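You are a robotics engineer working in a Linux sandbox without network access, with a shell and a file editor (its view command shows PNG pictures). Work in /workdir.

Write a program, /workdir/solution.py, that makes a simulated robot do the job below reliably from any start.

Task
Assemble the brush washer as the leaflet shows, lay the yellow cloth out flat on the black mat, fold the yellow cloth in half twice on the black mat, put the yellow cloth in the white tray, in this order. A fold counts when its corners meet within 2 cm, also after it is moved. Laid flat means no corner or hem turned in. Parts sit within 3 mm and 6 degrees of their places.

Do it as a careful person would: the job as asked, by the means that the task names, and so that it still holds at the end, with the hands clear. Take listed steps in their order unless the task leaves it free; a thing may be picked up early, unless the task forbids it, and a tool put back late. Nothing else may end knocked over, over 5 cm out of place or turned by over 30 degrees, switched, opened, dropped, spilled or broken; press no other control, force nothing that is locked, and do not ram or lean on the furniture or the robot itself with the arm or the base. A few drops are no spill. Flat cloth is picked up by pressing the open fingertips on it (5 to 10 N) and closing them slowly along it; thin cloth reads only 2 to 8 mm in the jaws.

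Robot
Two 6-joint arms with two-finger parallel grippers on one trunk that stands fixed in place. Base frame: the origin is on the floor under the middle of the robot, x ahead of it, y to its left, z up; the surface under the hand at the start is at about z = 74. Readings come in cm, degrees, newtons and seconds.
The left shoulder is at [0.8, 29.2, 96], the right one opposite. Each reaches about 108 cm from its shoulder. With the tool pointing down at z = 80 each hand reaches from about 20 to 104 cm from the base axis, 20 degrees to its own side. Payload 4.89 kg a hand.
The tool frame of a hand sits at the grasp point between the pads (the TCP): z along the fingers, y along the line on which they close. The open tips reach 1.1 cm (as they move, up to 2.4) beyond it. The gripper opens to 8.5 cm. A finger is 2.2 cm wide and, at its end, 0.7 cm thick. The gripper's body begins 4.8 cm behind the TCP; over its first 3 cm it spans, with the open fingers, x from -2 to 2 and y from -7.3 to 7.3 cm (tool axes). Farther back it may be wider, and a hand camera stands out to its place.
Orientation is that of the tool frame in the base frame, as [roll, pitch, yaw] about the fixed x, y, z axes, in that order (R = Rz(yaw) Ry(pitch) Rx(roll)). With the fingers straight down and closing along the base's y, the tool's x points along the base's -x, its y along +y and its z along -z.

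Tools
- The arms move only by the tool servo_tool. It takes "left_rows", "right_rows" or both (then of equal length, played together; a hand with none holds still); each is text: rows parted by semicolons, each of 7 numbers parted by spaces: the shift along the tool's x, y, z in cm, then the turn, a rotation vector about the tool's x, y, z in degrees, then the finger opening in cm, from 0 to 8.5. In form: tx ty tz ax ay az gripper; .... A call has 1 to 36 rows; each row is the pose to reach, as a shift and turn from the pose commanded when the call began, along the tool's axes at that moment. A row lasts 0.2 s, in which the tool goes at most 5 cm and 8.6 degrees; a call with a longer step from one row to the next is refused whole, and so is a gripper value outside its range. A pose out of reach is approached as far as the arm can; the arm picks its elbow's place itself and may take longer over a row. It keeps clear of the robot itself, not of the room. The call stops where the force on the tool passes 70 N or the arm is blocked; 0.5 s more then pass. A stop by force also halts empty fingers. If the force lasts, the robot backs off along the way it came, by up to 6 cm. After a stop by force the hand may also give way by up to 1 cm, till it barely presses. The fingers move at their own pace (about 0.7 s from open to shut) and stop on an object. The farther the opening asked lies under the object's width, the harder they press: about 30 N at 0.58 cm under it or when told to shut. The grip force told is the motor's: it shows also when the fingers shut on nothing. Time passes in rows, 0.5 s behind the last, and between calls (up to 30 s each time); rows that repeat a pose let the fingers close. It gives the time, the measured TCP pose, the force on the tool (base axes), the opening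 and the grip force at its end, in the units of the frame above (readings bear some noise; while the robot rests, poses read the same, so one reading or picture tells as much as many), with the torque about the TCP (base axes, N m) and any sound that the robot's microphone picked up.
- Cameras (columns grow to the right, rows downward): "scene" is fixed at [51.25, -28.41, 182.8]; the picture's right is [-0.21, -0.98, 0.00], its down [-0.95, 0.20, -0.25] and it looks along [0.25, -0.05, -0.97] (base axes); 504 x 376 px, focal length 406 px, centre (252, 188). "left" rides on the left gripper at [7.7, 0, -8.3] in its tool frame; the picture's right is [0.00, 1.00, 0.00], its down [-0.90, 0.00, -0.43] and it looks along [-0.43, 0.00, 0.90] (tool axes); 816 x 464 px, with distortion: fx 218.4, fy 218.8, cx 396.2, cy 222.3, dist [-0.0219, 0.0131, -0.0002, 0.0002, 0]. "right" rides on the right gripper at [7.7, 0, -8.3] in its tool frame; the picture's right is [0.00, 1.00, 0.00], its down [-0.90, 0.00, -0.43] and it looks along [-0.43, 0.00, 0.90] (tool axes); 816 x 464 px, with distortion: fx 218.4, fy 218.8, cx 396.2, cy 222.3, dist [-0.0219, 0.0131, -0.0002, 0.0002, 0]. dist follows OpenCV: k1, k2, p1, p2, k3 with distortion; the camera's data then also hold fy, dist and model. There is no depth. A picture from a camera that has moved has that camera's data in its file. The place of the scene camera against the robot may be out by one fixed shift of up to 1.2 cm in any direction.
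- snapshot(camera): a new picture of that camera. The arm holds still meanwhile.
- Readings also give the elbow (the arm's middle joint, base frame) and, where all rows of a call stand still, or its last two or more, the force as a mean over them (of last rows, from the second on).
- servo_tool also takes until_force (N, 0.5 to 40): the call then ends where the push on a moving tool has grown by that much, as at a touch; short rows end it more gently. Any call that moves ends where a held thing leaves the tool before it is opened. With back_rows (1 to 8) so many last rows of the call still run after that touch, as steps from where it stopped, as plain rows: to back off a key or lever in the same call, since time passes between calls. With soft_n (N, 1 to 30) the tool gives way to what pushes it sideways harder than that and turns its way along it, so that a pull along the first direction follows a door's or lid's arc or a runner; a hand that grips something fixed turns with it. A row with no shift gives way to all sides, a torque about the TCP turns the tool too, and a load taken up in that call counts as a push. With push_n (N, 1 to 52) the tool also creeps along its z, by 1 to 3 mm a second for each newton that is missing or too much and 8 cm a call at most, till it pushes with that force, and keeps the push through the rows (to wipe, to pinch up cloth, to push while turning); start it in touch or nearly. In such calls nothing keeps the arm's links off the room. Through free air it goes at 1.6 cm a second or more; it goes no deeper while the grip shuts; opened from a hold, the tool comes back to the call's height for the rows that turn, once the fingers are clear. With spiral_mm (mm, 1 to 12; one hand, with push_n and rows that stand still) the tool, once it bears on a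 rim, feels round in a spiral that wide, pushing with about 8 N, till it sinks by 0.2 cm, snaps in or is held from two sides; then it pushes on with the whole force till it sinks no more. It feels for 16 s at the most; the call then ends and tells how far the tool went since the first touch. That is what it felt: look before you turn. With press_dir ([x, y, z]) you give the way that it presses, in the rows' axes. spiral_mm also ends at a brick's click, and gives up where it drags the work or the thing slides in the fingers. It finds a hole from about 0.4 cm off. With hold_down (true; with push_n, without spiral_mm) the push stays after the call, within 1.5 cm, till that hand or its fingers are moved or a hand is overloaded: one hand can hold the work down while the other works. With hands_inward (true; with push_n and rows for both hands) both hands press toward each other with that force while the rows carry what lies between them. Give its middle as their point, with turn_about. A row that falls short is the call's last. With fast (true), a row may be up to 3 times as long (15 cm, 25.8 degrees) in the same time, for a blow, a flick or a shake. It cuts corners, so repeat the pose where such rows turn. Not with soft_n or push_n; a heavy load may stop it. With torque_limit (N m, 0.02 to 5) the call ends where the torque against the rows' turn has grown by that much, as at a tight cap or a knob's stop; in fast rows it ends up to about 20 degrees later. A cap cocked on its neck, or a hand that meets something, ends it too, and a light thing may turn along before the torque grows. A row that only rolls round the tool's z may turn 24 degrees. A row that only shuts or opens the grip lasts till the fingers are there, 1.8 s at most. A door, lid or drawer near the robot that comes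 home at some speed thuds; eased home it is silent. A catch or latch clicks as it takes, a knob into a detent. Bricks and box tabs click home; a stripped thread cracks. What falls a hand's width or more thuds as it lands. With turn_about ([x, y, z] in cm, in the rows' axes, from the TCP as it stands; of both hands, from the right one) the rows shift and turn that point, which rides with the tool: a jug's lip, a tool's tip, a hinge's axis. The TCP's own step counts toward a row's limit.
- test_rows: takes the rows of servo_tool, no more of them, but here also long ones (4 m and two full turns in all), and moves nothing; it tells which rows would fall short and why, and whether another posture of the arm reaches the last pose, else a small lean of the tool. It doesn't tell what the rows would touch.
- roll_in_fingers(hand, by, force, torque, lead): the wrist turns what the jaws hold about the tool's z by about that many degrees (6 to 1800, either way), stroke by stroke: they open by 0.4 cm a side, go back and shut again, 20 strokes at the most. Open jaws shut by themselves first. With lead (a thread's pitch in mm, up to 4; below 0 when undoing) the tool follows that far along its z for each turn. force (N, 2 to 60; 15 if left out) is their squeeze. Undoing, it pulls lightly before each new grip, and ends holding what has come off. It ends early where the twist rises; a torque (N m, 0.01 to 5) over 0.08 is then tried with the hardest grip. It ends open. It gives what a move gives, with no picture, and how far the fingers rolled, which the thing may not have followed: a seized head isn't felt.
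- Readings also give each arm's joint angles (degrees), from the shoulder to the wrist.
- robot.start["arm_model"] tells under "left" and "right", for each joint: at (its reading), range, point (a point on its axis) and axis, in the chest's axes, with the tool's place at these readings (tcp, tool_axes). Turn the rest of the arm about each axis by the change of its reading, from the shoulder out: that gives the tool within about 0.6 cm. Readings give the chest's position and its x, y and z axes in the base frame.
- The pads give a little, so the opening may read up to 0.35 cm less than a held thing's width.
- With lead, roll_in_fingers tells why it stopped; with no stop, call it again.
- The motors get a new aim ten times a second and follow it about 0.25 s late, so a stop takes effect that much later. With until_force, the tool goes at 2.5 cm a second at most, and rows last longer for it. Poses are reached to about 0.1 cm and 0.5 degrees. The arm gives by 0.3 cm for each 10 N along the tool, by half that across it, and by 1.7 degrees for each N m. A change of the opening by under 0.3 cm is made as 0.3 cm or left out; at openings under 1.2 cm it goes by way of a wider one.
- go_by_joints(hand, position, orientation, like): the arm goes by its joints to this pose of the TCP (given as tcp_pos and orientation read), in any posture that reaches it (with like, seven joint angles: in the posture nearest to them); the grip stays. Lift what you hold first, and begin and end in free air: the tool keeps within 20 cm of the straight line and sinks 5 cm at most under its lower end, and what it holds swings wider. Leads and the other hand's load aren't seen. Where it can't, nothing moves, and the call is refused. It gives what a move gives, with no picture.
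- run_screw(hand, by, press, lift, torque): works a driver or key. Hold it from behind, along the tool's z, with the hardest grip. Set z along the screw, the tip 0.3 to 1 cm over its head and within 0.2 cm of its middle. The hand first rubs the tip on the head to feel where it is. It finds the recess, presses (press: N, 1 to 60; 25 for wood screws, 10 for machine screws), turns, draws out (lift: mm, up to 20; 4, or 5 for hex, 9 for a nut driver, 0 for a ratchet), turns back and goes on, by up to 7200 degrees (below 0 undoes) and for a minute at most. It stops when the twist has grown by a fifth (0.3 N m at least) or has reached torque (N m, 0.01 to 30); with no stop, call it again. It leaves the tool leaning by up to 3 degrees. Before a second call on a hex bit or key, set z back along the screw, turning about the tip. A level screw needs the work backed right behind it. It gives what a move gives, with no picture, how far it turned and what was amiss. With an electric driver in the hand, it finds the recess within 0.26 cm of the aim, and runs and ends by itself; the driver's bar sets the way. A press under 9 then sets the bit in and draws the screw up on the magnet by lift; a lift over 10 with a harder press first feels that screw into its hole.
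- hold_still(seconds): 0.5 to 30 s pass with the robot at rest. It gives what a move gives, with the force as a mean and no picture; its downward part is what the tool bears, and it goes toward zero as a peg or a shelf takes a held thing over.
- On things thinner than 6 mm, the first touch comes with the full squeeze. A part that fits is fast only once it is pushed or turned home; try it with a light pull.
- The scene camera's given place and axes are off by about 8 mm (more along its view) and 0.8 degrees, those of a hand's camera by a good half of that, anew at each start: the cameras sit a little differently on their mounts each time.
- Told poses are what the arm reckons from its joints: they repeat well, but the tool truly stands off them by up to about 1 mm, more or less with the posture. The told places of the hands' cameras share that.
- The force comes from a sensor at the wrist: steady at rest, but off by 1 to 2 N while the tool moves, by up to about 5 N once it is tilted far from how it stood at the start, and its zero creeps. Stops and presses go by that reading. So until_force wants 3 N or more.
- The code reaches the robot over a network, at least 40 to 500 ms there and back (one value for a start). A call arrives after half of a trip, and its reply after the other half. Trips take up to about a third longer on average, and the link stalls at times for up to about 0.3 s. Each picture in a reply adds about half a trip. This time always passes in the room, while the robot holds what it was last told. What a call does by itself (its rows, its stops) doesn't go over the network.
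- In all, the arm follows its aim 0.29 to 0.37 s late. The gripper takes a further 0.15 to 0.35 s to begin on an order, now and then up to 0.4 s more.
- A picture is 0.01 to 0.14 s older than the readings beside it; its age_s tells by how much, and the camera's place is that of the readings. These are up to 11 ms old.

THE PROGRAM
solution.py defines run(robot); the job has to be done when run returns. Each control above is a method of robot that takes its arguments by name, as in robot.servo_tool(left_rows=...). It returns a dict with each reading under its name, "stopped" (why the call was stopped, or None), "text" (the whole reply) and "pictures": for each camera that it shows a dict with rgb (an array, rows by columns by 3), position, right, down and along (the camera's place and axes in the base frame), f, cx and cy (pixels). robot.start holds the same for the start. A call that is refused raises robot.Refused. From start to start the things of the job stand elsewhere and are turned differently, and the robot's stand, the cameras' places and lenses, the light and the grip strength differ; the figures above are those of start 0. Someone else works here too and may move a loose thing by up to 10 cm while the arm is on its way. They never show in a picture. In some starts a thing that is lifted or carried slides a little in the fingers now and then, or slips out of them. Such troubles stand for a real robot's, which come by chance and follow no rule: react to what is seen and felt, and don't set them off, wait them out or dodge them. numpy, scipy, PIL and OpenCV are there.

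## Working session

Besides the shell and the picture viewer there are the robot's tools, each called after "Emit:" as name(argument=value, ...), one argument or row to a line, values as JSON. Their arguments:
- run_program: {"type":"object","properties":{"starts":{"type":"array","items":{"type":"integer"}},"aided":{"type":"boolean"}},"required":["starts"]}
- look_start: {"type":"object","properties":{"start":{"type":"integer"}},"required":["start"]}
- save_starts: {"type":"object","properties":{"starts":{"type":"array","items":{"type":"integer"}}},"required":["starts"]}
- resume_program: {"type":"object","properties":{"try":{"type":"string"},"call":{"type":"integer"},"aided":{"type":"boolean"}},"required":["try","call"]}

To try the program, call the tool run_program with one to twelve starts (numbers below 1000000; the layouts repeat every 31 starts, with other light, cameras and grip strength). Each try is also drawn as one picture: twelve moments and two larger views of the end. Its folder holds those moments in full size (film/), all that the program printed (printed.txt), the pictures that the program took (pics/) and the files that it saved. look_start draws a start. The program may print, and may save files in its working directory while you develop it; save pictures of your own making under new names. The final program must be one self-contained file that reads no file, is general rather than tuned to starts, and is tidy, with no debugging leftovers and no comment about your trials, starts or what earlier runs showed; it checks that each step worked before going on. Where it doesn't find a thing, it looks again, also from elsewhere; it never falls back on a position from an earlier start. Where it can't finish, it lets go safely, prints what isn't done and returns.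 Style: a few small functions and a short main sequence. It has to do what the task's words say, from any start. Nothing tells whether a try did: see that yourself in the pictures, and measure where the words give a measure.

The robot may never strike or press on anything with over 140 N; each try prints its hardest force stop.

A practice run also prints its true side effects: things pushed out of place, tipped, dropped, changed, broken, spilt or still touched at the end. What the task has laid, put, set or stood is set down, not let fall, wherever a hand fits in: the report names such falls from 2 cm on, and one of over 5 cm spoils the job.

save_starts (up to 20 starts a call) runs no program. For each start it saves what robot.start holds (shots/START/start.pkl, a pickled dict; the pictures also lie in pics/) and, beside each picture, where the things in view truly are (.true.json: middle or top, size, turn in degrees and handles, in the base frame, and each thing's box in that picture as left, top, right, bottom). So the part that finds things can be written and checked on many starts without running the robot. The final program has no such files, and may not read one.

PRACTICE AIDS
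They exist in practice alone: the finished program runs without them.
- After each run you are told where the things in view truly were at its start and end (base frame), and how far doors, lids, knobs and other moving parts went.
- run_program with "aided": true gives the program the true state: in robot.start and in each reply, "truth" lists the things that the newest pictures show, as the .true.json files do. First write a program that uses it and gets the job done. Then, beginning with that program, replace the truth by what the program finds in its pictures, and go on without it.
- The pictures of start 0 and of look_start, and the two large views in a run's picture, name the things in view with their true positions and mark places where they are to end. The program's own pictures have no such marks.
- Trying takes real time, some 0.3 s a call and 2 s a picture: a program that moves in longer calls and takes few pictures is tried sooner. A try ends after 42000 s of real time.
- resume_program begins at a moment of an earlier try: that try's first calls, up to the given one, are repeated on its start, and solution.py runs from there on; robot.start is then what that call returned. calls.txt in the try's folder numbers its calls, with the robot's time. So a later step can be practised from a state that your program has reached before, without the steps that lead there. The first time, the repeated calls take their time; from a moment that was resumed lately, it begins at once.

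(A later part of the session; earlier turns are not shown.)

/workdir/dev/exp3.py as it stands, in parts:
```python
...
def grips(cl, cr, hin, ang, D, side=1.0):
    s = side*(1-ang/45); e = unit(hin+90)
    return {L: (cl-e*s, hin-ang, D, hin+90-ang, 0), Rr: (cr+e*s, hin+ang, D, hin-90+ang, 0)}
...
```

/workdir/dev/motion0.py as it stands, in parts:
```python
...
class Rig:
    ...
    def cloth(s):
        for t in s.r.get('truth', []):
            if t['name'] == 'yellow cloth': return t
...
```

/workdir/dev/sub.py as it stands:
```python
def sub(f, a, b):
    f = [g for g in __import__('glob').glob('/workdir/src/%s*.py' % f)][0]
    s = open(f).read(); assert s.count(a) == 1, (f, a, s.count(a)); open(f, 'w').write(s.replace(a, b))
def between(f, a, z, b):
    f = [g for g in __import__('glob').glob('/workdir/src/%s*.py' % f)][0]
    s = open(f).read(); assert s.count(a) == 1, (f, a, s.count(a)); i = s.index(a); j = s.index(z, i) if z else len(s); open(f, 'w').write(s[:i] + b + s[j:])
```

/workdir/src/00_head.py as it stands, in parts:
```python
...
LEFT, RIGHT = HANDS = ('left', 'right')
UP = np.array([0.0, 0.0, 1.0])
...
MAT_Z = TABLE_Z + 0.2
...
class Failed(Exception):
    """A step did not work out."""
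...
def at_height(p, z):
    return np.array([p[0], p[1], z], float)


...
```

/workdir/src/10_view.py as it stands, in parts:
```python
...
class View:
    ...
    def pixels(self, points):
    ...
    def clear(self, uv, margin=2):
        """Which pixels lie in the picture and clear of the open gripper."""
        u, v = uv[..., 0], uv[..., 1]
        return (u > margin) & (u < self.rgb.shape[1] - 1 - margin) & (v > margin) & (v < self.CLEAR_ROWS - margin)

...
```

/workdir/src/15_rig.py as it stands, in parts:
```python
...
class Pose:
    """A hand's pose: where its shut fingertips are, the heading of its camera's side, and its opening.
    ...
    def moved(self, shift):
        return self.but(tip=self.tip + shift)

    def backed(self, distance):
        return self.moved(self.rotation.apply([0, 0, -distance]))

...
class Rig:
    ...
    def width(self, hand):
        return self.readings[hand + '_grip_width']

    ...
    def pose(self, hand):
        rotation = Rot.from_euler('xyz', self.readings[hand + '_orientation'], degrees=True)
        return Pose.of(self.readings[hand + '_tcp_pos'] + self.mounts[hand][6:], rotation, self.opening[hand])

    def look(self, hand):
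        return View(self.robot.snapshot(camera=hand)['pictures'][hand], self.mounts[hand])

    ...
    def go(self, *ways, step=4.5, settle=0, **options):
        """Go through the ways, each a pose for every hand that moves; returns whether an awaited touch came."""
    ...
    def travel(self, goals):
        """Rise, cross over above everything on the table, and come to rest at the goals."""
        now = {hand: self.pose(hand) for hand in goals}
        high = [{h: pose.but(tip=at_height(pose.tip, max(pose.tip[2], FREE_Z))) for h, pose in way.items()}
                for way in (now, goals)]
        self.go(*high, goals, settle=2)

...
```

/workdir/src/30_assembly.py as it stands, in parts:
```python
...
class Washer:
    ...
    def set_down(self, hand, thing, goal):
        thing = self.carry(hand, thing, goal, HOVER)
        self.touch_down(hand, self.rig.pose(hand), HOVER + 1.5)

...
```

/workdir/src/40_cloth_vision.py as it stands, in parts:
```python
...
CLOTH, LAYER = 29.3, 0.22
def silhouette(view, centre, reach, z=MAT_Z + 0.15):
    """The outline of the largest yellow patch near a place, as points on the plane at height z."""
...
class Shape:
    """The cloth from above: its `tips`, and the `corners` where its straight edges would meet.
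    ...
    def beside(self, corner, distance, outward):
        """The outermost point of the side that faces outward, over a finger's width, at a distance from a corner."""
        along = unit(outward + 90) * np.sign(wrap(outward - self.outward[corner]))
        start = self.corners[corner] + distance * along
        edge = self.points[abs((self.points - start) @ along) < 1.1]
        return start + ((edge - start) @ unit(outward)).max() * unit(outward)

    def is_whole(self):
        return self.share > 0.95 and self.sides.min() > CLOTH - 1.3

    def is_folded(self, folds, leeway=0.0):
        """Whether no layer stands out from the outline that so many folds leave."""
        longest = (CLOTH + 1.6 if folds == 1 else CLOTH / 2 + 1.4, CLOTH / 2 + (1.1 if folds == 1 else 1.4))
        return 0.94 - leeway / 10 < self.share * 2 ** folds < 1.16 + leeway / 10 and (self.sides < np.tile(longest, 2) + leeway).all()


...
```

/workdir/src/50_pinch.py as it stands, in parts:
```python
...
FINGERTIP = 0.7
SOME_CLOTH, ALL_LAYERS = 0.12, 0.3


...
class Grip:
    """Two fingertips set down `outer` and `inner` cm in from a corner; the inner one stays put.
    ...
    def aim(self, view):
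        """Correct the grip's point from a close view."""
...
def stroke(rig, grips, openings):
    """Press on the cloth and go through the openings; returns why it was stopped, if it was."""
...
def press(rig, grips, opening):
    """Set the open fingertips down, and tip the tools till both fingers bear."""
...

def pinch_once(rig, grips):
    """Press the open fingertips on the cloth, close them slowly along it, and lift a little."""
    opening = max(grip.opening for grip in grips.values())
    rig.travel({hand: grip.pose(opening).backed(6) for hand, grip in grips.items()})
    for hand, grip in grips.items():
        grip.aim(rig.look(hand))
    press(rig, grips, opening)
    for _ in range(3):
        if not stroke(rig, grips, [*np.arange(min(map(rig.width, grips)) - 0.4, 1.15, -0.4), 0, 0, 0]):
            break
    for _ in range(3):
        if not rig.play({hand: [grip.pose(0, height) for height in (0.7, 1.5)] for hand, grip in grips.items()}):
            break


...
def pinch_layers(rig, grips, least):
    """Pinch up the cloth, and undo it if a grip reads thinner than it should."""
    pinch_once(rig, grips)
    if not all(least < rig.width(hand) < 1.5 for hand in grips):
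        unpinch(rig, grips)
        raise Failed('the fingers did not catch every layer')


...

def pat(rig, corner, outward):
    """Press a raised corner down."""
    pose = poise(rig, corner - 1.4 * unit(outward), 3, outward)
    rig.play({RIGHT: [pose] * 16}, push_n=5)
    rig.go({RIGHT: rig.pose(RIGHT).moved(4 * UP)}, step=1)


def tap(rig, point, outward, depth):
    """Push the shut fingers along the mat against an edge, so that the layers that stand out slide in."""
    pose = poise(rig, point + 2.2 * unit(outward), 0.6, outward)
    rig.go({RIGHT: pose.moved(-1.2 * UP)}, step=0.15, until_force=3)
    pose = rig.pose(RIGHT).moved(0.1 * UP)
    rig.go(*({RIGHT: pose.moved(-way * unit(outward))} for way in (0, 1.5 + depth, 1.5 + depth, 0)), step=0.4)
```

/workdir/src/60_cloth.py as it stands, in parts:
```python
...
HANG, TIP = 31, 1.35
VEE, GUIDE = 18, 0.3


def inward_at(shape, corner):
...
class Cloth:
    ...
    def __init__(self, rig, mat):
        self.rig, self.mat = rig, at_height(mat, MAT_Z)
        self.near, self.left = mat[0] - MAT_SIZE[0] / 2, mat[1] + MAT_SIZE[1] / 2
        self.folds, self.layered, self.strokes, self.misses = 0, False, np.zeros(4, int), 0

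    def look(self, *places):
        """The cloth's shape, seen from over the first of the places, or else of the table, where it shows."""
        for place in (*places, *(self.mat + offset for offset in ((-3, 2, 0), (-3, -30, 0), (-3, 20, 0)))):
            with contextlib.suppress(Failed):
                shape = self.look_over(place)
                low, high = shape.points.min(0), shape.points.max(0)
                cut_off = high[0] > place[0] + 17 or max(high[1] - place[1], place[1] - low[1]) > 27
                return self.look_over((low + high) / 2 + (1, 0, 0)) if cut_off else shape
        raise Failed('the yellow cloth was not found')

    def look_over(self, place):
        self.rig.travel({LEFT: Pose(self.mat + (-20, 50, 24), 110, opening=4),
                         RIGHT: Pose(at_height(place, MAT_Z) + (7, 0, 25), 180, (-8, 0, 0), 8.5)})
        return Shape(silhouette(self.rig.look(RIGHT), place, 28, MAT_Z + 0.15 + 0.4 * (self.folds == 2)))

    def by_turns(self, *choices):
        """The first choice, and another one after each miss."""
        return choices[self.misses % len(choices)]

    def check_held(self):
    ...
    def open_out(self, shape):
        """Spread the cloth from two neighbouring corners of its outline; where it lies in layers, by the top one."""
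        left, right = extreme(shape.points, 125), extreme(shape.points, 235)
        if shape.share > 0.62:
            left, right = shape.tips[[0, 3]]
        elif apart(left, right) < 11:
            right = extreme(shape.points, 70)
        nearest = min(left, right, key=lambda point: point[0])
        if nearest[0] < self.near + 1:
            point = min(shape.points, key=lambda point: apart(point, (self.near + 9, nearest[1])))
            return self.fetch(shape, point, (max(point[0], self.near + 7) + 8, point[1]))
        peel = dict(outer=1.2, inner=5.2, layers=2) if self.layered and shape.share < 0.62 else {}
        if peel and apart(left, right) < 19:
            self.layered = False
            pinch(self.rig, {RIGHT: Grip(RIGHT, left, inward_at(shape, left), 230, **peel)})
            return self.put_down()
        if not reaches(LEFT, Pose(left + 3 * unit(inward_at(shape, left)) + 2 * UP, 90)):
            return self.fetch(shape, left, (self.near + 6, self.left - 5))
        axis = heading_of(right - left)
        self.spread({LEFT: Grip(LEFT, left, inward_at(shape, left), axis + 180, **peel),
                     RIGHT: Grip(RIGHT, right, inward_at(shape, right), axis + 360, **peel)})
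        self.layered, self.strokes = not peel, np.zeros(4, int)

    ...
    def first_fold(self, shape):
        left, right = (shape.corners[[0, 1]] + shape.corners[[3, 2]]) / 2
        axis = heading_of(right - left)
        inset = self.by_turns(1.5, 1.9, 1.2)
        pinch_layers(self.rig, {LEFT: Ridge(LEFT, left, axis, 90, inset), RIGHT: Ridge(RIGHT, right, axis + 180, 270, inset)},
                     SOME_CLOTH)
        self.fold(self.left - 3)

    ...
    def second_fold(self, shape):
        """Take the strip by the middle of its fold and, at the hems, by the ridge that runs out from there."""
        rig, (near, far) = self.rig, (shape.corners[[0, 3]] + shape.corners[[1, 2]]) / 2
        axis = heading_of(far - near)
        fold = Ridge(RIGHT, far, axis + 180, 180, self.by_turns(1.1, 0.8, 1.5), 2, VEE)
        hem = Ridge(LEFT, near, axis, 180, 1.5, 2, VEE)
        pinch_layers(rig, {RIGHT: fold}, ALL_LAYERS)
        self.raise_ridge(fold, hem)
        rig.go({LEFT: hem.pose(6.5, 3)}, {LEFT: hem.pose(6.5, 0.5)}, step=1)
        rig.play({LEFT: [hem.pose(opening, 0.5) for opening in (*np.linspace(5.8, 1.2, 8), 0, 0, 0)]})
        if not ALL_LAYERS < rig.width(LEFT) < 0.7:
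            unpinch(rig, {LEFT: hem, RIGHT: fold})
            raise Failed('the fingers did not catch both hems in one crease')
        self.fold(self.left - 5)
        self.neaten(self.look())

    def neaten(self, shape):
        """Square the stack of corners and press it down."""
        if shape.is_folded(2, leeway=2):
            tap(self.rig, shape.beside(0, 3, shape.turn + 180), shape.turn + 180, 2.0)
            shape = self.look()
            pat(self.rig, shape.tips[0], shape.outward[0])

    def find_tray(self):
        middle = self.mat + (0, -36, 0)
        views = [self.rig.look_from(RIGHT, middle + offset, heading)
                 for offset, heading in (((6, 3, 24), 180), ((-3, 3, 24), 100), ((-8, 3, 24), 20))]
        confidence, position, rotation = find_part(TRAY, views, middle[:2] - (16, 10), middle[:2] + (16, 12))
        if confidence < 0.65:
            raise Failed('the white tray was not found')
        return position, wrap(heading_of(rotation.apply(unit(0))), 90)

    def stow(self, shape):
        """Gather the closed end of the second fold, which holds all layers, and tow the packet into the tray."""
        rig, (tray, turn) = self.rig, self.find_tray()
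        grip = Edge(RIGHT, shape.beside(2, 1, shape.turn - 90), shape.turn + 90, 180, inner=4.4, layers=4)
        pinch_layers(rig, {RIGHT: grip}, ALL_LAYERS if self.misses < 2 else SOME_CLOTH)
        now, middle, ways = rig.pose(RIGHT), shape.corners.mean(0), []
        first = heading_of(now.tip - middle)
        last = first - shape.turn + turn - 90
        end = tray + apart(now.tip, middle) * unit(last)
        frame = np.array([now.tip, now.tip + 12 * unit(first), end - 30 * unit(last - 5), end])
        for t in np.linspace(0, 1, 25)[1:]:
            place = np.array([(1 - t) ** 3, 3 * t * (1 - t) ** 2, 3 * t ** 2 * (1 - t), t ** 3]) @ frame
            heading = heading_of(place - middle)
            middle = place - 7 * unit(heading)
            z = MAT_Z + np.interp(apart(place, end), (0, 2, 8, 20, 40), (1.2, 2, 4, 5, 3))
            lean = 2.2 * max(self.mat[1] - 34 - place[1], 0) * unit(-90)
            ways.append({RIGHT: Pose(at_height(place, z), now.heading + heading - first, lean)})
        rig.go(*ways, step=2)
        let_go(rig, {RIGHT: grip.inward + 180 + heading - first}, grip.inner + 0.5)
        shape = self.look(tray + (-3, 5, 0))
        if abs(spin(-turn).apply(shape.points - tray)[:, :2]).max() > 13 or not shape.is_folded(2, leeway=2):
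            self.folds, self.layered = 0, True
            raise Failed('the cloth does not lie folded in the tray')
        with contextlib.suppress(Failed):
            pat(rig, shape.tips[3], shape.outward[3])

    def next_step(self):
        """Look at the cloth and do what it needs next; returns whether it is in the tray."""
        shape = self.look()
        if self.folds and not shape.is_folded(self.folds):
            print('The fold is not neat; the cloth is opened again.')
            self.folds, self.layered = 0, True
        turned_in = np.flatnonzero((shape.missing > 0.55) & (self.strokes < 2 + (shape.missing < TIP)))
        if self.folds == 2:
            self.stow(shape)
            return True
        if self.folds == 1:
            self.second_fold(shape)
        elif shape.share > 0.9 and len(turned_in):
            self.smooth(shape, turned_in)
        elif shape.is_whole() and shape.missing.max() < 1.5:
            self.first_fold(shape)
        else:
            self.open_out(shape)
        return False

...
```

```bash
cd /workdir && cp -r src dev/src_033 && python3 - <<'E'
exec(open('dev/sub.py').read())
sub('50', "SOME_CLOTH, ALL_LAYERS = 0.12, 0.3\n", "SOME_CLOTH = 0.12\n")
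between('50', 'def pinch_once', '    for _ in range(3):\n        if not stroke', '''def set_down(rig, grips):
    """Aim from a close view and set the open fingertips on the cloth."""
    opening = max(grip.opening for grip in grips.values())
    rig.travel({hand: grip.pose(opening).backed(6) for hand, grip in grips.items()})
    for hand, grip in grips.items():
        grip.aim(rig.look(hand))
    press(rig, grips, opening)


def pinch_once(rig, grips):
    """Press the open fingertips on the cloth, close them slowly along it, and lift a little."""
    set_down(rig, grips)
''')
between('50', 'def pat(', 'def tap(', '''def uncurl(rig, tip, outward):
    """Flatten a corner that curls up: arch the cloth behind its tip the other way, and stroke it out again."""
    grip = Grip(RIGHT, tip, outward + 180, 180, 0.45, 3.6)
    set_down(rig, {RIGHT: grip})
    for closed in ((0.4, 0.75, 1.1, 1.1, 1.1), (0.75, 0.4, 0, 0, 0)):
        stroke(rig, {RIGHT: grip}, grip.opening - np.array(closed))
    rig.go({RIGHT: rig.pose(RIGHT).moved(4 * UP)}, step=1)


''')
sub('40', "CLOTH / 2 + 1.4, CLOTH / 2 + (1.1 if folds == 1 else 1.4))", "CLOTH / 2 + 1.25, CLOTH / 2 + (1.1 if folds == 1 else 1.25))")
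between('60', '    def look(self', '    def by_turns', '''    def look(self, *places):
        """The cloth's shape, seen from over the first of the places, or else of the table, where it shows."""
        for place in (*places, *(self.mat + offset for offset in ((-3, 2, 0), (-3, -30, 0), (-3, 20, 0)))):
            with contextlib.suppress(Failed):
                points, cut_off = self.outline(place, (7, 0, 25), -8)
                if cut_off:
                    points, _ = self.outline((points.min(0) + points.max(0)) / 2, (2, 0, 27), 0)
                return Shape(points)
        raise Failed('the yellow cloth was not found')

    def outline(self, place, offset, lean):
        """The cloth's outline round a place, and whether it runs out of the picture."""
        self.rig.travel({LEFT: Pose(self.mat + (-20, 50, 24), 110, opening=4),
                         RIGHT: Pose(at_height(place, MAT_Z) + offset, 180, (lean, 0, 0), 8.5)})
        view = self.rig.look(RIGHT)
        points = silhouette(view, place, 28, MAT_Z + 0.15 + 0.4 * (self.folds == 2))
        return points, abs(points - place)[:, :2].max() > 27 or not view.clear(view.pixels(points), 6).all()

''')
sub('60', "VEE, GUIDE = 18, 0.3\n", "VEE, GUIDE = 18, 0.3\nFOLD_GRIP, PACKET_GRIP, HEM_GRIP = 0.26, 0.3, (0.38, 0.7)\n")
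sub('60', "pinch_layers(rig, {RIGHT: fold}, ALL_LAYERS)", "pinch_layers(rig, {RIGHT: fold}, FOLD_GRIP)")
sub('60', "if not ALL_LAYERS < rig.width(LEFT) < 0.7:", "if not HEM_GRIP[0] < rig.width(LEFT) < HEM_GRIP[1]:")
sub('60', "ALL_LAYERS if self.misses < 2", "PACKET_GRIP if self.misses < 2")
between('60', "        self.neaten(self.look())", "    def find_tray", '''        shape = self.look()
        if shape.is_folded(2):
            tap(rig, shape.beside(0, 3, shape.turn + 180), shape.turn + 180, 2.0)

''')
sub('60', """        with contextlib.suppress(Failed):
            pat(rig, shape.tips[3], shape.outward[3])
""", "")
sub('60', "self.folds, self.layered, self.strokes, self.misses = 0, False, np.zeros(4, int), 0",
 "self.folds, self.misses, self.strokes = 0, 0, np.zeros(4, int)\n        self.layered, self.curled = False, True")
sub('60', "self.layered, self.strokes = not peel, np.zeros(4, int)", "self.layered, self.curled, self.strokes = not peel, True, np.zeros(4, int)")
sub('60', """        elif shape.is_whole() and shape.missing.max() < 1.5:
            self.first_fold(shape)
        else:
            self.open_out(shape)
""", """        elif not shape.is_whole() or shape.missing.max() > 1.5:
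            self.open_out(shape)
        elif self.curled:
            self.curled = False
            uncurl(self.rig, shape.tips[1], shape.outward[1])
        else:
            self.first_fold(shape)
""")
E
grep -n "ALL_LAYERS\|look_over\|neaten\|pat(" src/*.py; cat dev/mock3.py | head -80; cat dev/ids.py.txt | cut -c1-200; cat dev/cl.sh
```

```text
exec(open('/workdir/dev/mock2.py').read().split("if __name__")[0])
import cv2,os
sil0=S.silhouette
def real(f,centre):
    d=pickle.load(open(f,'rb')); d['rgb']=cv2.imread(f[:-3]+'jpg')[:,:,::-1]; return sil0(S.View(d,d['mount']),centre,28)
for k in sys.argv[1:]:
    m=setup(k); mat=np.array(m.T['black mat']['top']); st={'n':0}; tray=np.array(m.T['white tray']['centre'])-mat
    if hasattr(S,'Washer'): S.Washer.assemble=lambda w:0
    def rect(x0,x1,y0,y1):
        c=np.array([[x0,y0,0],[x1,y0,0],[x1,y1,0],[x0,y1,0]],float)+mat; return np.vstack([np.linspace(c[i],c[(i+1)%4],300) for i in range(4)])
    F=sorted(glob.glob('/workdir/runs/011_start%s/*look_r.pkl'%k))
    sq=rect(-17.5,11.8,-10.3,19); cut=sq[(sq-mat)@S.unit(45)<20.3]; pk=rect(-18,-3,2,17); strip=rect(-17.5,-3,-11.8,17.5)
    once=[cut,sq,strip]+[pk]*int(os.environ.get('PK',3))
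    seq=[real(f,mat+(-3,2,0)) for f in F[:2]]+[rect(-18,8,-7,18)]+once+[rect(tray[0]-7.5,tray[0]+7.5,tray[1]-7.5,tray[1]+7.5)]
    def sil(view,centre,reach,z=0):
        if reach==28: st['n']+=1; st['P']=seq[min(st['n']-1,len(seq)-1)]
        if reach==19: return rect(-15,0,-10,16)
        return st['P']
    S.silhouette=sil; m.held=0.4; S.print('== start',k); S.run(m); S.print('time',round(m.t))
IDS = {(55.55, -46.67): 0, (54.51, -36.67): 1, (50.33, -39.41): 2, (47.46, -45.64): 3, (56.71, -42.7): 4, (50.77, -34.02): 5, (55.85, -49.9): 6, (51.98, -31.47): 7, (46.14, -41.3): 8, (45.78, -39.68):
def sid(robot): return min(IDS.items(), key=lambda k: np.hypot(*(np.array(k[0])-robot.start['right_tcp_pos'][:2])))[1]
STARTS = [2, 3, 4, 6, 10, 13, 14, 20, 21, 24, 25, 30]
#!/bin/bash
# cloth part of the log, compact
r=$1; shift; for s in "$@"; do echo "== $s"; sed '1,/FIT/d' runs/${r}_start$s/log.txt | grep -v 'find_tray\|laid\|STOP.*left the tool\|put_down\|FAILED\|tap moved' | sed -E 's/look open//; s/SPREAD/S/; s/ true \[[^]]*\]//; s/pinch_once/P/; s/ \([-0-9.]+:[-0-9.]+\)//g; s/PAIRS.*//; s/sides //; s/share //; s/^#[0-9]+ t[0-9]+ (P|iron|pat|spread|fetch)/~\1/; s/ t[0-9]+//; s/  +/ /g; s/\[ /[/g; s/ \]/]/g' | cut -c1-135 | tr '\n' '|' | sed -E 's/\|([^~])/\n\1/g'; echo; done
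```

```bash
cd /workdir && cat src/20_parts_vision.py src/30_assembly.py
```

```text
# ---------------------------------------------------------------- finding the washer's parts

def lightness(rgb):
    return np.log(rgb.mean(-1) + 10)


def fine_lines(rgb):
    light = lightness(rgb)
    fine = abs(light - cv2.GaussianBlur(light, (0, 0), 0.7))
    return cv2.GaussianBlur(fine / (fine + 0.005), (0, 0), 1.5)


def tealness(rgb):
    return np.clip((rgb[..., 1] - rgb[..., 0]) / (rgb[..., 1] + 20), 0, 0.3)


def orangeness(rgb):
    return np.clip((rgb[..., 0] - 1.5 * rgb[..., 1] - 15) / (rgb[..., 0] + 20), 0, 0.12)


class Part:
    """A rigid part made of boxes (x0, x1, y0, y1, z0, z1) about the middle of its foot.

    `pattern` holds the patches (x0, x1, y0, y1, value) that `shade` shows on the plane at height `face`.
    """

    def __init__(self, name, boxes, shade, face, pattern, symmetry):
        self.name, self.shade, self.face, self.pattern, self.symmetry = name, shade, face, pattern, symmetry
        self.boxes = np.array(boxes, float).reshape(-1, 3, 2)
        self.size = np.ptp(self.boxes, axis=(0, 2))
        points, along = [], []
        for box, k, sides in itertools.product(self.boxes, range(3), itertools.product((0, 1), repeat=2)):
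            a, b = np.eye(3)[[(k + 1) % 3, (k + 2) % 3]]
            start = a * box[(k + 1) % 3, sides[0]] + b * box[(k + 2) % 3, sides[1]]
            p = start + np.arange(box[k, 0] + 0.2, box[k, 1] - 0.1, 0.3)[:, None] * np.eye(3)[k]
            filled = sum(self.distance(p + 0.01 * (i * a + j * b)) <= 0 for i in (-1, 1) for j in (-1, 1))
            points += list(p[filled % 2 == 1])
            along += [np.eye(3)[k]] * int((filled % 2).sum())
        self.edges, self.along = np.array(points), np.array(along)

    def distance(self, points):
        out = np.maximum(self.boxes[..., 0] - points[:, None], points[:, None] - self.boxes[..., 1])
        return np.linalg.norm(np.maximum(out, 0), axis=2).min(1)

    def hides(self, points, eye):
        """Which points the part hides from the eye; both in the part's own frame."""
        t = (self.boxes[None] - points[:, None, :, None]) / (eye - points + 1e-9)[:, None, :, None]
        enter, leave = np.maximum(t.min(3).max(2), 0.004), t.max(3).min(2)
        return (leave > enter + 0.001).any(1)

    def turned(self, rotvec):
        """The part of one colour laid on another side: as a part of its own, and its pose in that part's frame."""
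        turn = Rot.from_rotvec(rotvec, degrees=True)
        boxes = np.sort(turn.as_matrix().round() @ self.boxes, 2)
        low, high = boxes.min((0, 2)), boxes.max((0, 2))
        foot, (x, y, z) = -at_height((low + high) / 2, low[2]), (high - low) / (2, 2, 1)
        pattern = [(-x - 1, x + 1, -y - 1, y + 1, 0), (-x, x, -y, y, 1)]
        return Part(self.name, boxes + foot[:, None], self.shade, z, pattern, 180), foot, turn


BASE = Part('base', [(-5.5, 5.5, -3.4, 3.4, 0, 1), (-5.5, 5.5, -3.4, -2.73, 1, 2.2), (-5.5, 5.5, 2.73, 3.4, 1, 2.2),
                     (-5.5, -4.73, -2.73, 2.73, 1, 2.2), (0.73, 2.6, -2.73, 2.73, 1, 2.2),
                     (4.06, 5.5, -2.73, 2.73, 1, 2.2)], lightness, 2.2,
            [(-5.8, 5.8, -3.7, 3.7, 0.5), (-5.5, 5.5, -3.4, 3.4, 0), (-4.7, 0.7, -2.7, 2.7, -0.7),
             (-4, 0, -2, 2, -0.3), (2.6, 4.1, -2.7, 2.7, -0.8)], 360)
TANK = Part('tank', [(-2.7, 2.7, -2.7, 2.7, 0, 0.3), (-2.7, 2.7, -2.7, -2.4, 0.3, 4.4), (-2.7, 2.7, 2.4, 2.7, 0.3, 4.4),
                     (-2.7, -2.4, -2.4, 2.4, 0.3, 4.4), (2.4, 2.7, -2.4, 2.4, 0.3, 4.4)], tealness, 4.4,
            [(-3.5, 3.5, -3.5, 3.5, 0), (-2.7, 2.7, -2.7, 2.7, 1)], 90)
PLATE = Part('plate', [(-2.3, 2.3, -2.3, 2.3, 0, 0.45), (-0.3, 0.3, -0.8, 0.8, 0.45, 5.8), (-1.95, -0.8, -2, 2, 0.45, 0.5),
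                       (0.8, 1.95, -2, 2, 0.45, 0.5)], fine_lines, 0.5,
             [(-3.5, 3.5, -3.5, 3.5, 0), (-2.4, 2.4, -2.4, 2.4, 1), (-0.7, 0.7, -2.1, 2.1, 0.4)], 180)
REST = Part('rest', [(-0.7, 0.7, -2.7, 2.7, 0, 3.3)] + [(-0.7, 0.7, y - 0.35, y + 0.35, 3.3, 4.1)
                                                        for y in (-2.35, -0.78, 0.78, 2.35)], orangeness, 3.6,
            [(-1.8, 1.8, -3.6, 3.6, 0), (-0.7, 0.7, -2.7, 2.7, 1)], 180)
PARTS = (BASE, TANK, PLATE, REST)
POSTURES = {part: [part.turned(np.multiply(axis, 90)) for axis in axes]
            for part, axes in ((TANK, ((0, 0, 0), (1, 0, 0))), (REST, ((0, 0, 0), (1, 0, 0), (0, 1, 0))))}
TRAY = Part('tray', [(-11, 11, y - 0.2, y + 0.2, 0, 2) for y in (-10.8, 10.8)]
            + [(x - 0.2, x + 0.2, -10.6, 10.6, 0, 2) for x in (-10.8, 10.8)], fine_lines, 2.0,
            [(-r, r, -r, r, value) for r, value in ((12.2, 0), (11.3, 1), (10.2, 0.4), (9.3, 0), (8, np.nan))], 90)


def match_pattern(part, views, low, high, foot=TABLE_Z):
    """The best places of the part's pattern between two corners, each as (match, position, heading)."""
    plan = Plan(np.array(low[:2]) - 5, np.array(high[:2]) + 5, foot + part.face, 0.15)
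    maps = [(part.shade(rgb), seen) for rgb, seen in map(plan.draw, views)]
    count = sum(seen.astype(np.float32) for _, seen in maps)
    if part.shade is lightness:
        blur = lambda m: cv2.GaussianBlur(m.astype(np.float32), (0, 0), 25)
        maps = [(m - blur(m * seen) / (blur(seen) + 1e-3), seen) for m, seen in maps]
    image = (sum(m * seen for m, seen in maps) / np.maximum(count, 1)).astype(np.float32)
    allowed = (count > 0) & (plan.points[..., :2] >= low[:2]).all(2) & (plan.points[..., :2] <= high[:2]).all(2)
    n = int(np.hypot(*part.pattern[0][1:4:2]) / plan.cell)
    x, y = np.mgrid[-n:n + 1, -n:n + 1] * plan.cell
    turns, matches = range(0, part.symmetry, 5), []
    for turn in turns:
        (c, s, _), pattern = unit(turn), np.full(x.shape, np.nan, np.float32)
        u, v = c * x + s * y, c * y - s * x
        for x0, x1, y0, y1, value in part.pattern:
            pattern[(u > x0) & (u < x1) & (v > y0) & (v < y1)] = value
        window = np.isfinite(pattern) / np.isfinite(pattern).sum()
        pattern = np.nan_to_num((pattern - np.nanmean(pattern)) / np.nanstd(pattern))
        spread = cv2.filter2D(image ** 2, -1, window) - cv2.filter2D(image, -1, window) ** 2
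        matches.append(cv2.filter2D(image, -1, pattern * window) / np.sqrt(np.maximum(spread, 0) + 0.02 ** 2))
    best, which = np.max(matches, 0) * allowed, np.argmax(matches, 0)
    tops = np.argwhere((best == cv2.dilate(best, np.ones((11, 11)))) & (best > 0.3))
    return sorted(((best[i, j], at_height(plan.points[i, j], foot), turns[which[i, j]]) for i, j in tops),
                  key=lambda top: -top[0])[:12]


def edge_steps(part, view, position, rotation, others):
    """The part's edge points that show, their pixels and normals, and how the colour steps across each."""
    points = rotation.apply(part.edges) + position
    shown = view.clear(view.pixels(points), 4)
    for thing, p, r in [(part, position, rotation), *others]:
        shown &= ~thing.hides(r.inv().apply(points - p), r.inv().apply(view.eye - p))
    if shown.sum() < 8:
        return None
    uv, normals = view.normals(points[shown], rotation.apply(part.along[shown]))
    rgb = cv2.GaussianBlur(np.log(view.profiles(uv, normals, 20)[1] + 15), (1, 3), 0)
    step = np.linalg.norm(rgb[:, 3:] - rgb[:, :-3], axis=2)
    return points[shown], uv, normals, np.sqrt(step / (step + 0.5)).astype(np.float32)


def fit_edges(part, views, position, rotation, span, others=()):
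    """Shift and turn the part till its edges lie on edges in the views: (support, contrast, position, rotation)."""
    grid = np.array(list(itertools.product(np.linspace(-1, 1, 13), repeat=3)))
    for width in (span, span / 4):
        total, support = np.zeros(len(grid)), []
        for view in views:
            if steps := edge_steps(part, view, position, rotation, others):
                points, uv, normals, strength = steps
                moves = [unit(0), unit(90), np.cross(UP, points - position) / 3]
                slope = np.array([((view.pixels(points + width * m) - uv) * normals).sum(1) for m in moves])
                columns = (2 * grid @ slope + (strength.shape[1] - 1) / 2).astype(np.float32)
                rows = np.broadcast_to(np.arange(len(uv), dtype=np.float32), columns.shape).copy()
                total += cv2.remap(strength, columns, rows, cv2.INTER_CUBIC, borderMode=cv2.BORDER_REPLICATE).sum(1)
                middle = strength.shape[1] // 2
                support += list(strength[:, middle - 1:middle + 1].mean(1) > np.median(strength, axis=1) * 1.3)
        if not support:
            return 0, 0, position, rotation
        change = grid[total.argmax()] * width
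        position, rotation = position + at_height(change, 0), spin(np.degrees(change[2] / 3)) * rotation
    return np.mean(support), total.max() / len(support), position, rotation


def gap(points, radii, things):
    return min([(part.distance(r.inv().apply(points - p)) - radii).min() for part, p, r in things], default=99)


def find_part(part, views, low, high, others=()):
    """The standing part's likeliest pose between two corners: (confidence, position, rotation)."""
    found = [(0, None, None)]
    for match, position, turn in match_pattern(part, views, low, high):
        if gap(position[None], 0, others) > part.size[:2].min() / 2 and found[-1][0] < 0.8:
            support, _, position, rotation = fit_edges(part, views, position, spin(turn), 0.6, others)
            found.append(((support + match) / 2, position, rotation))
    return max(found, key=lambda f: f[0])


def find_posture(part, views, low, high, others):
    """As find_part, but the part may have toppled, even onto the base: the pose whose edges stand out most."""
    found = [(0, 0, None, None)]
    for (shape, foot, turn), on_base in itertools.product(POSTURES[part], (False, True)):
        places = [place for place in match_pattern(shape, views, low, high, TABLE_Z + on_base * BASE.face)
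                  if on_base == (gap(at_height(place[1], TABLE_Z + 0.1)[None], 0, others) == 0)]
        for (match, position, heading), flip in itertools.product(places[:2], (0, 180)):
            rotation = spin(heading + flip)
            for span in (0.8, 0.3):
                support, contrast, position, rotation = fit_edges(shape, views, position, rotation, span, others)
            found.append((contrast, (support + match) / 2, position + rotation.apply(foot), rotation * turn))
    return max(found, key=lambda f: f[0])[1:]


# ---------------------------------------------------------------- assembling the washer

SEATS = {TANK: ((-2.0, 0, 1.0), 1.2), PLATE: ((-2.0, 0, 1.3), 4.1), REST: ((3.33, 0, 1.0), 1.2)}
GRIPS = {BASE: [((0, 0, 1.0), 90, 6.8), ((3.1, 0, 2.3), 0, 4.8)],
         TANK: [((0, 0, 2.9), 90, 5.4), ((0, 0, 2.9), 0, 5.4)],
         PLATE: [((0, 0, 4.8), 90, 1.6), ((0, 0, 4.8), 0, 0.6)],
         REST: [((0, 0, 3.1), 0, 1.4), ((0, 0, 2.8), 90, 5.4)]}
SURE, IN_SEAT = 0.57, 0.47
HOVER = 2.0


def hand_balls(pose):
    """Centres and radii of balls that fill the fingers (the first twelve), the gripper, the camera and the wrist."""
    half, sides = pose.opening / 2, (-1, 1)
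    end = FINGER - 0.018 * pose.opening ** 2
    balls = [(0.75 * x, y * (half + 0.35), end - z, 0.35) for x in sides for y in sides for z in (0.35, 1.7, 3.2)]
    balls += [(0, y * (half + 1.2), end - 5, 1.3) for y in sides] + [(0, y * (half / 2 + 3.2), -6.8, 2) for y in sides]
    balls = np.array(balls + [(0, 0, -6.8, 2), (0, 0, -12, 4.2), (7.7, 0, -9.3, 2.8), (0, 0, -24.2, 12)])
    return pose.tcp + pose.rotation.apply(balls[:, :3]), balls[:, 3]


def outline(part, position, rotation):
    return position + rotation.apply(part.edges)


def carrying(thing, pose, goal):
    """The pose in which a hand that has the thing at `pose` has it at the goal."""
    turn = goal[2] * thing[2].inv()
    return Pose.of(goal[1] + turn.apply(pose.tcp - thing[1]), turn * pose.rotation, pose.opening)


def carried(thing, pose, then):
    """Where a thing held at `pose` is once the hand is at `then`."""
    turn = then.rotation * pose.rotation.inv()
    return thing[0], then.tcp + turn.apply(thing[1] - pose.tcp), turn * thing[2]


class Washer:
    """The washer's parts, each as (part, position, rotation), and the steps that put them together."""

    def __init__(self, rig, mat, views):
        self.rig, self.mat, self.things, self.seated, self.base_ready = rig, mat, {}, [], False
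        self.last_seen, self.misses = dict.fromkeys(PARTS, mat[:2] + (0, 26)), dict.fromkeys(PARTS, 0)
        self.glances = itertools.cycle((0, 15, -15, 8, -8))
        self.low, self.high = mat[:2] + (-26, 10), mat[:2] + (21.5, 54)
        for part in (TANK, REST, BASE, PLATE):
            self.sight(part, views, self.low, self.high)

    def besides(self, part):
        return [thing for thing in self.things.values() if thing[0] is not part]

    def sight(self, part, views, low, high, find=find_part):
        confidence, position, rotation = find(part, views, low, high, self.besides(part))
        if confidence > SURE:
            self.things[part] = (part, position, rotation)
        return confidence > SURE

    def forget(self, part):
        self.last_seen[part] = outline(*self.things.pop(part)).mean(0)[:2]

    def refit(self, thing, views, span=0.3):
        """How well the views bear out the thing's pose, and the thing in the pose that they show."""
        support, _, position, rotation = fit_edges(thing[0], views, *thing[1:], span, self.besides(thing[0]))
        return support, (thing[0], position, rotation)

    def views_of(self, place):
        """Two views of a place, from sides that differ a little from one time to the next."""
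        hand = LEFT if place[1] > self.mat[1] + 33 else RIGHT
        place, turn = np.minimum(at_height(place, FREE_Z), (self.mat[0] + 10, 99, 199)), next(self.glances)
        return [self.rig.look_from(hand, place, heading + turn) for heading in ((70, 200) if hand == LEFT else (150, 280))]

    def search(self, part, near):
        """Look for a loose part, first near a place and then all over the table; how it lies takes a closer look."""
        find = find_posture if part in POSTURES else find_part
        for place in [near[:2]] + [self.mat[:2] + offset for offset in ((-10, 32), (8, 32), (-10, 18), (8, 18), (0, 44))]:
            low, high = np.maximum(place - 15, self.low), np.minimum(place + 15, self.high)
            if self.sight(part, self.views_of(place), low, high, find) and part in POSTURES:
                self.forget(part)
                place = self.last_seen[part]
                self.sight(part, self.views_of(place), place - 4, place + 4, find)
            if part in self.things:
                return
        raise Failed(f'the {part.name} was not found')

    def seats(self, part):
        _, position, rotation = self.things[BASE]
        return [(part, position + rotation.apply(SEATS[part][0]), rotation * spin(turn))
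                for turn in range(0, 360, part.symmetry)]

    def free_spots(self, part, wanted, count):
        """The best places on the table with the wanted room, in easy reach; the base keeps away from the mat."""
        def cost(spot):
            room = min([gap(outline(*spot), 0, self.besides(part))]
                       + [gap(outline(*thing), 0, [spot]) for thing in self.besides(part)])
            x, y = spot[1][:2] - self.mat[:2]
            return abs(x + 9) / 12 + (part is BASE) * max(36 - y, 0) / 2 - min(room, wanted) + 9 * (room < 1.5)

        spots = sorted(((part, at_height(self.mat[:2] + (x, y), TABLE_Z), spin(turn)) for x in range(-14, 8, 3)
                        for y in range(25, 42, 4) for turn in range(0, 360, 45)), key=cost)
        limit = cost(spots[0]) + wanted / 5
        return [spot for spot in spots[:count] if cost(spot) < limit]

    def trouble(self, hand, pose, part, place):
        """How awkward a pose is for a hand that has the part at a place; furniture stands behind and to the left."""
        if not (reaches(hand, pose) and reaches(hand, pose.moved(8 * UP))):
            return np.inf
        points, radii = hand_balls(pose)
        beside = (points[16:, :2] + radii[16:, None] > self.mat[:2] + (2, 48)).all(1)
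        room = min(gap(points, radii, self.besides(part)), (points[16:, 2] - radii[16:] - 4.5 * beside).min() - TABLE_Z - 2)
        behind = (points[:-1, 0] + radii[:-1]).max() - max(self.high[0] - 3, place[0] + 3)
        return np.linalg.norm(pose.lean) / 10 + 10 * max(0.7 - room, 0) ** 2 + 30 * (room < 0) + max(behind, 0)

    def grasps(self, part):
        """The ways to grip the part as it lies, each as (rank, pose, width); misses change the favourite."""
        _, position, rotation = self.things[part]
        floor = outline(*self.things[part])[:, 2].min()
        for rank, (point, turn, width) in enumerate(GRIPS[part]):
            closing, middle = rotation.apply(unit(turn)), position + rotation.apply(point)
            tip = at_height(middle, max(middle[2] - 1.2, floor - 0.1))
            for side, lean in itertools.product((-90, 90), range(-60, 61, 4)) if abs(closing[2]) < 0.5 else ():
                ahead = unit(heading_of(closing) + side)
                pose = Pose(tip + ahead * np.radians(lean), heading_of(ahead), lean * ahead, min(width + 2, 8.5))
                yield (rank + self.misses[part] // 2) % 2, pose, width

    def plan(self, part, goals):
        """The handiest way to take the part to one of the goals: (hand, grasp, width, goal)."""
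        thing, best = self.things[part], (25, None)
        for (rank, grasp, width), hand in itertools.product(self.grasps(part), HANDS):
            cost = 2 * rank + self.trouble(hand, grasp, part, thing[1]) + arm_at(hand, grasp)[0] / 100
            for goal in goals if cost < best[0] else ():
                release = carrying(thing, grasp, goal).but(opening=width + 0.8)
                if np.linalg.norm(release.lean) > 61:
                    break
                total = cost + self.trouble(hand, release, part, goal[1]) + (goal[2] * thing[2].inv()).magnitude() / 5
                if total < best[0]:
                    best = (total, (hand, grasp, width, goal))
        if best[1] is None:
            raise Failed(f'no hand can get at the {part.name}')
        return best[1]

    def pick(self, part, hand, grasp, width):
        """Look once more from just above, then grip the part; returns it as it is held."""
        rig, before = self.rig, self.things[part]
        above = grasp.but(tip=at_height(grasp.tip, TABLE_Z + 7.5))
        viewing = above.but(lean=above.lean / max(np.linalg.norm(above.lean) / 20, 1))
        rig.travel({hand: viewing, other(hand): PARKED[other(hand)]})
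        support, (_, position, _) = self.refit(before, [rig.look(hand)])
        if support < SURE:
            raise Failed(f'the {part.name} has moved')
        shift = (position - before[1]) / 2
        rig.go({hand: above.moved(shift)})
        if rig.go({hand: grasp.moved(shift)}, until_force=8):
            raise Failed(f'the fingers met something at the {part.name}')
        rig.play({hand: [rig.pose(hand).but(opening=max(width + extra, 0)) for extra in (0.7, 0.3, -0.1, -0.7, -0.7)]})
        if not -0.35 < rig.width(hand) - width < 0.2:
            raise Failed(f'the {part.name} was not gripped')
        return part, before[1] + shift, before[2]

    def carry(self, hand, thing, goal, height):
        """Carry the thing, as low as the other parts allow, to that height over its goal; returns it there."""
        start = suited(hand, self.rig.pose(hand))
        end = suited(hand, carrying(thing, start, goal).moved(height * UP))
        obstacles = self.besides(thing[0])
        for z in np.arange(end.tip[2], end.tip[2] + 9):
            way = [pose.but(tip=at_height(pose.tip, z)) for pose in (start, end)]
            poses = [way[0].toward(way[1], share) for share in np.linspace(0.1, 0.9, 17)]
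            swept = np.vstack([outline(*carried(thing, start, pose)) for pose in poses])
            room = min(gap(swept, 0, obstacles), swept[:, 2].min() - TABLE_Z + 0.3)
            if room > HOVER - 0.3 and min(gap(*hand_balls(pose), obstacles) for pose in poses) > 0.75:
                break
        self.rig.go(*({hand: pose} for pose in way + [end]), step=2)
        return carried(thing, start, self.rig.pose(hand))

    def touch_down(self, hand, pose, drop):
        """Go to the pose and down from there till something bears; returns the height of that touch."""
        self.rig.go({hand: pose}, step=1.5)
        self.rig.go({hand: pose.moved(-drop * UP)}, step=0.3, until_force=4)
        return self.bearing_height(hand)

    def bearing_height(self, hand):
        return self.rig.pose(hand).tip[2] + 0.006 * self.rig.readings[hand + '_ft_force'][2]

    def insert(self, hand, thing, goal):
        """Feel the rim first, since the part may have slid in the fingers; then sink it by the hole's depth."""
        rig, depth = self.rig, SEATS[thing[0]][1]
        above = carrying(thing, rig.pose(hand), goal).moved((depth + HOVER) * UP)
        rim = self.touch_down(hand, above.moved(self.things[BASE][2].apply([0.6, 0.5, 0])), HOVER + 0.9)
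        if rim < above.tip[2] - HOVER - 0.5:
            raise Failed('the base is not where it was')
        rig.go({hand: rig.pose(hand).moved(0.7 * UP)})
        level = self.touch_down(hand, above.but(tip=at_height(above.tip, rim + 0.6)), depth + 1.2)
        press = dict(press_dir=above.rotation.inv().apply(-UP).round(3).tolist(), push_n=15)
        if rim - level < depth - 0.3:
            rig.play({hand: [rig.pose(hand)] * 3}, spiral_mm=4, **press)
        rig.play({hand: [rig.pose(hand)] * 4}, **press)
        if abs(rim - self.bearing_height(hand) - depth) > 0.4:
            raise Failed(f'the {thing[0].name} did not go home')

    def set_down(self, hand, thing, goal):
        thing = self.carry(hand, thing, goal, HOVER)
        self.touch_down(hand, self.rig.pose(hand), HOVER + 1.5)

    def let_go(self, hand, opening):
        self.rig.set_opening(hand, min(opening, 8.5))
        pose = self.rig.pose(hand)
        self.rig.go({hand: pose.but(tip=at_height(pose.tip, FREE_Z))}, step=2)

    def move(self, part, plan, seat=False):
        """Take the part to the plan's goal; a part that will not go into its seat is put back on the table."""
        rig, (hand, grasp, width, goal) = self.rig, plan
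        held = None
        try:
            held, grasp = self.pick(part, hand, grasp, width), rig.pose(hand)
            if seat:
                self.insert(hand, self.carry(hand, held, goal, SEATS[part][1] + HOVER), goal)
                self.seated.append(part)
            else:
                self.set_down(hand, held, goal)
            self.things[part] = goal
        except Failed:
            del self.things[part]
            self.misses[part] += 1
            if held and rig.width(hand) > width - 0.35:
                rig.go({hand: rig.pose(hand).moved(HOVER * UP)})
                self.set_down(hand, carried(held, grasp, rig.pose(hand)), held)
            raise
        finally:
            self.last_seen[part] = rig.pose(hand).tip
            self.let_go(hand, width + 0.8 if held else grasp.opening)

    def stand_up(self, part):
        """Turn a toppled part upright; one that lies awkwardly is first laid elsewhere, in easier reach."""
        (_, position, rotation), spots = self.things[part], self.free_spots(part, 7, 48)
        try:
            plan = self.plan(part, spots)
        except Failed:
            lying = spin(-heading_of(rotation.apply(UP))) * rotation
            foot = np.array([-2, 0, -lying.apply(part.edges)[:, 2].min()])
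            plan = self.plan(part, [(part, p + r.apply(foot), r * lying)
                                    for _, p, r in spots if r.apply(unit(0)) @ unit(215) > 0 and apart(p, position) > 4])
        self.move(part, plan)
        self.forget(part)

    def inspect(self):
        """Look at the base, wherever it is now, and note which parts are in their seats."""
        place = self.things[BASE][1]
        views = self.views_of(place)
        support, self.things[BASE] = self.refit(self.things[BASE], views, 0.6)
        if support < SURE:
            self.relocate(place, views)
        self.things[BASE] = self.refit(self.things[BASE], views, 0.2)[1]
        while self.seated:
            self.things.pop(self.seated.pop(), None)
        for part in SEATS:
            seat = self.seats(part)[0]
            if part in self.things or fit_edges(part, views, *seat[1:], 0.15, self.besides(part))[1] < IN_SEAT:
                break
            self.things[part] = seat
            self.seated.append(part)

    def relocate(self, place, views):
        """Find a base that has been moved, by itself or else by the tank that sits in it."""
        for part in {BASE, *self.seated} & set(self.things):
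            self.forget(part)
        for _, position, turn in match_pattern(TANK, views, place - 13, place + 13, TABLE_Z + 1)[:TANK in self.seated]:
            position, rotation = fit_edges(TANK, views, position, spin(turn), 0.6)[2:]
            self.things[TANK] = (TANK, position, rotation)
            bases = [(BASE, position - r.apply(SEATS[TANK][0]), r) for r in (rotation * spin(90 * k) for k in range(4))]
            self.things[BASE] = max((self.refit(base, views) for base in bases), key=lambda fit: fit[0])[1]
        if BASE not in self.things and not self.sight(BASE, views, place - 13, place + 13):
            self.search(BASE, place)

    def next_step(self):
        """Do the next step of the leaflet, or what has to come before it; returns whether none is left."""
        if BASE not in self.things:
            self.search(BASE, self.last_seen[BASE])
        if self.base_ready:
            self.inspect()
        loose = [part for part in SEATS if part not in self.seated]
        lost = [part for part in loose if part not in self.things]
        toppled = [part for part, _, rotation in self.things.values() if rotation.apply(UP)[2] < 0.5]
        if lost:
            self.search(lost[0], self.last_seen[lost[0]])
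        elif toppled:
            self.stand_up(toppled[0])
        elif not self.base_ready:
            x, y = self.things[BASE][1][:2] - self.mat[:2]
            if y < 36 or x > 6:
                self.move(BASE, self.plan(BASE, self.free_spots(BASE, 3.5, 12)))
            self.base_ready = True
        elif loose:
            self.move(loose[0], self.plan(loose[0], self.seats(loose[0])), seat=True)
        return not loose

    def assemble(self):
        for _ in range(32):
            try:
                if self.next_step():
                    return
            except Failed as problem:
                print('Trying again:', problem)
        raise Failed('the brush washer is not fully assembled')
```

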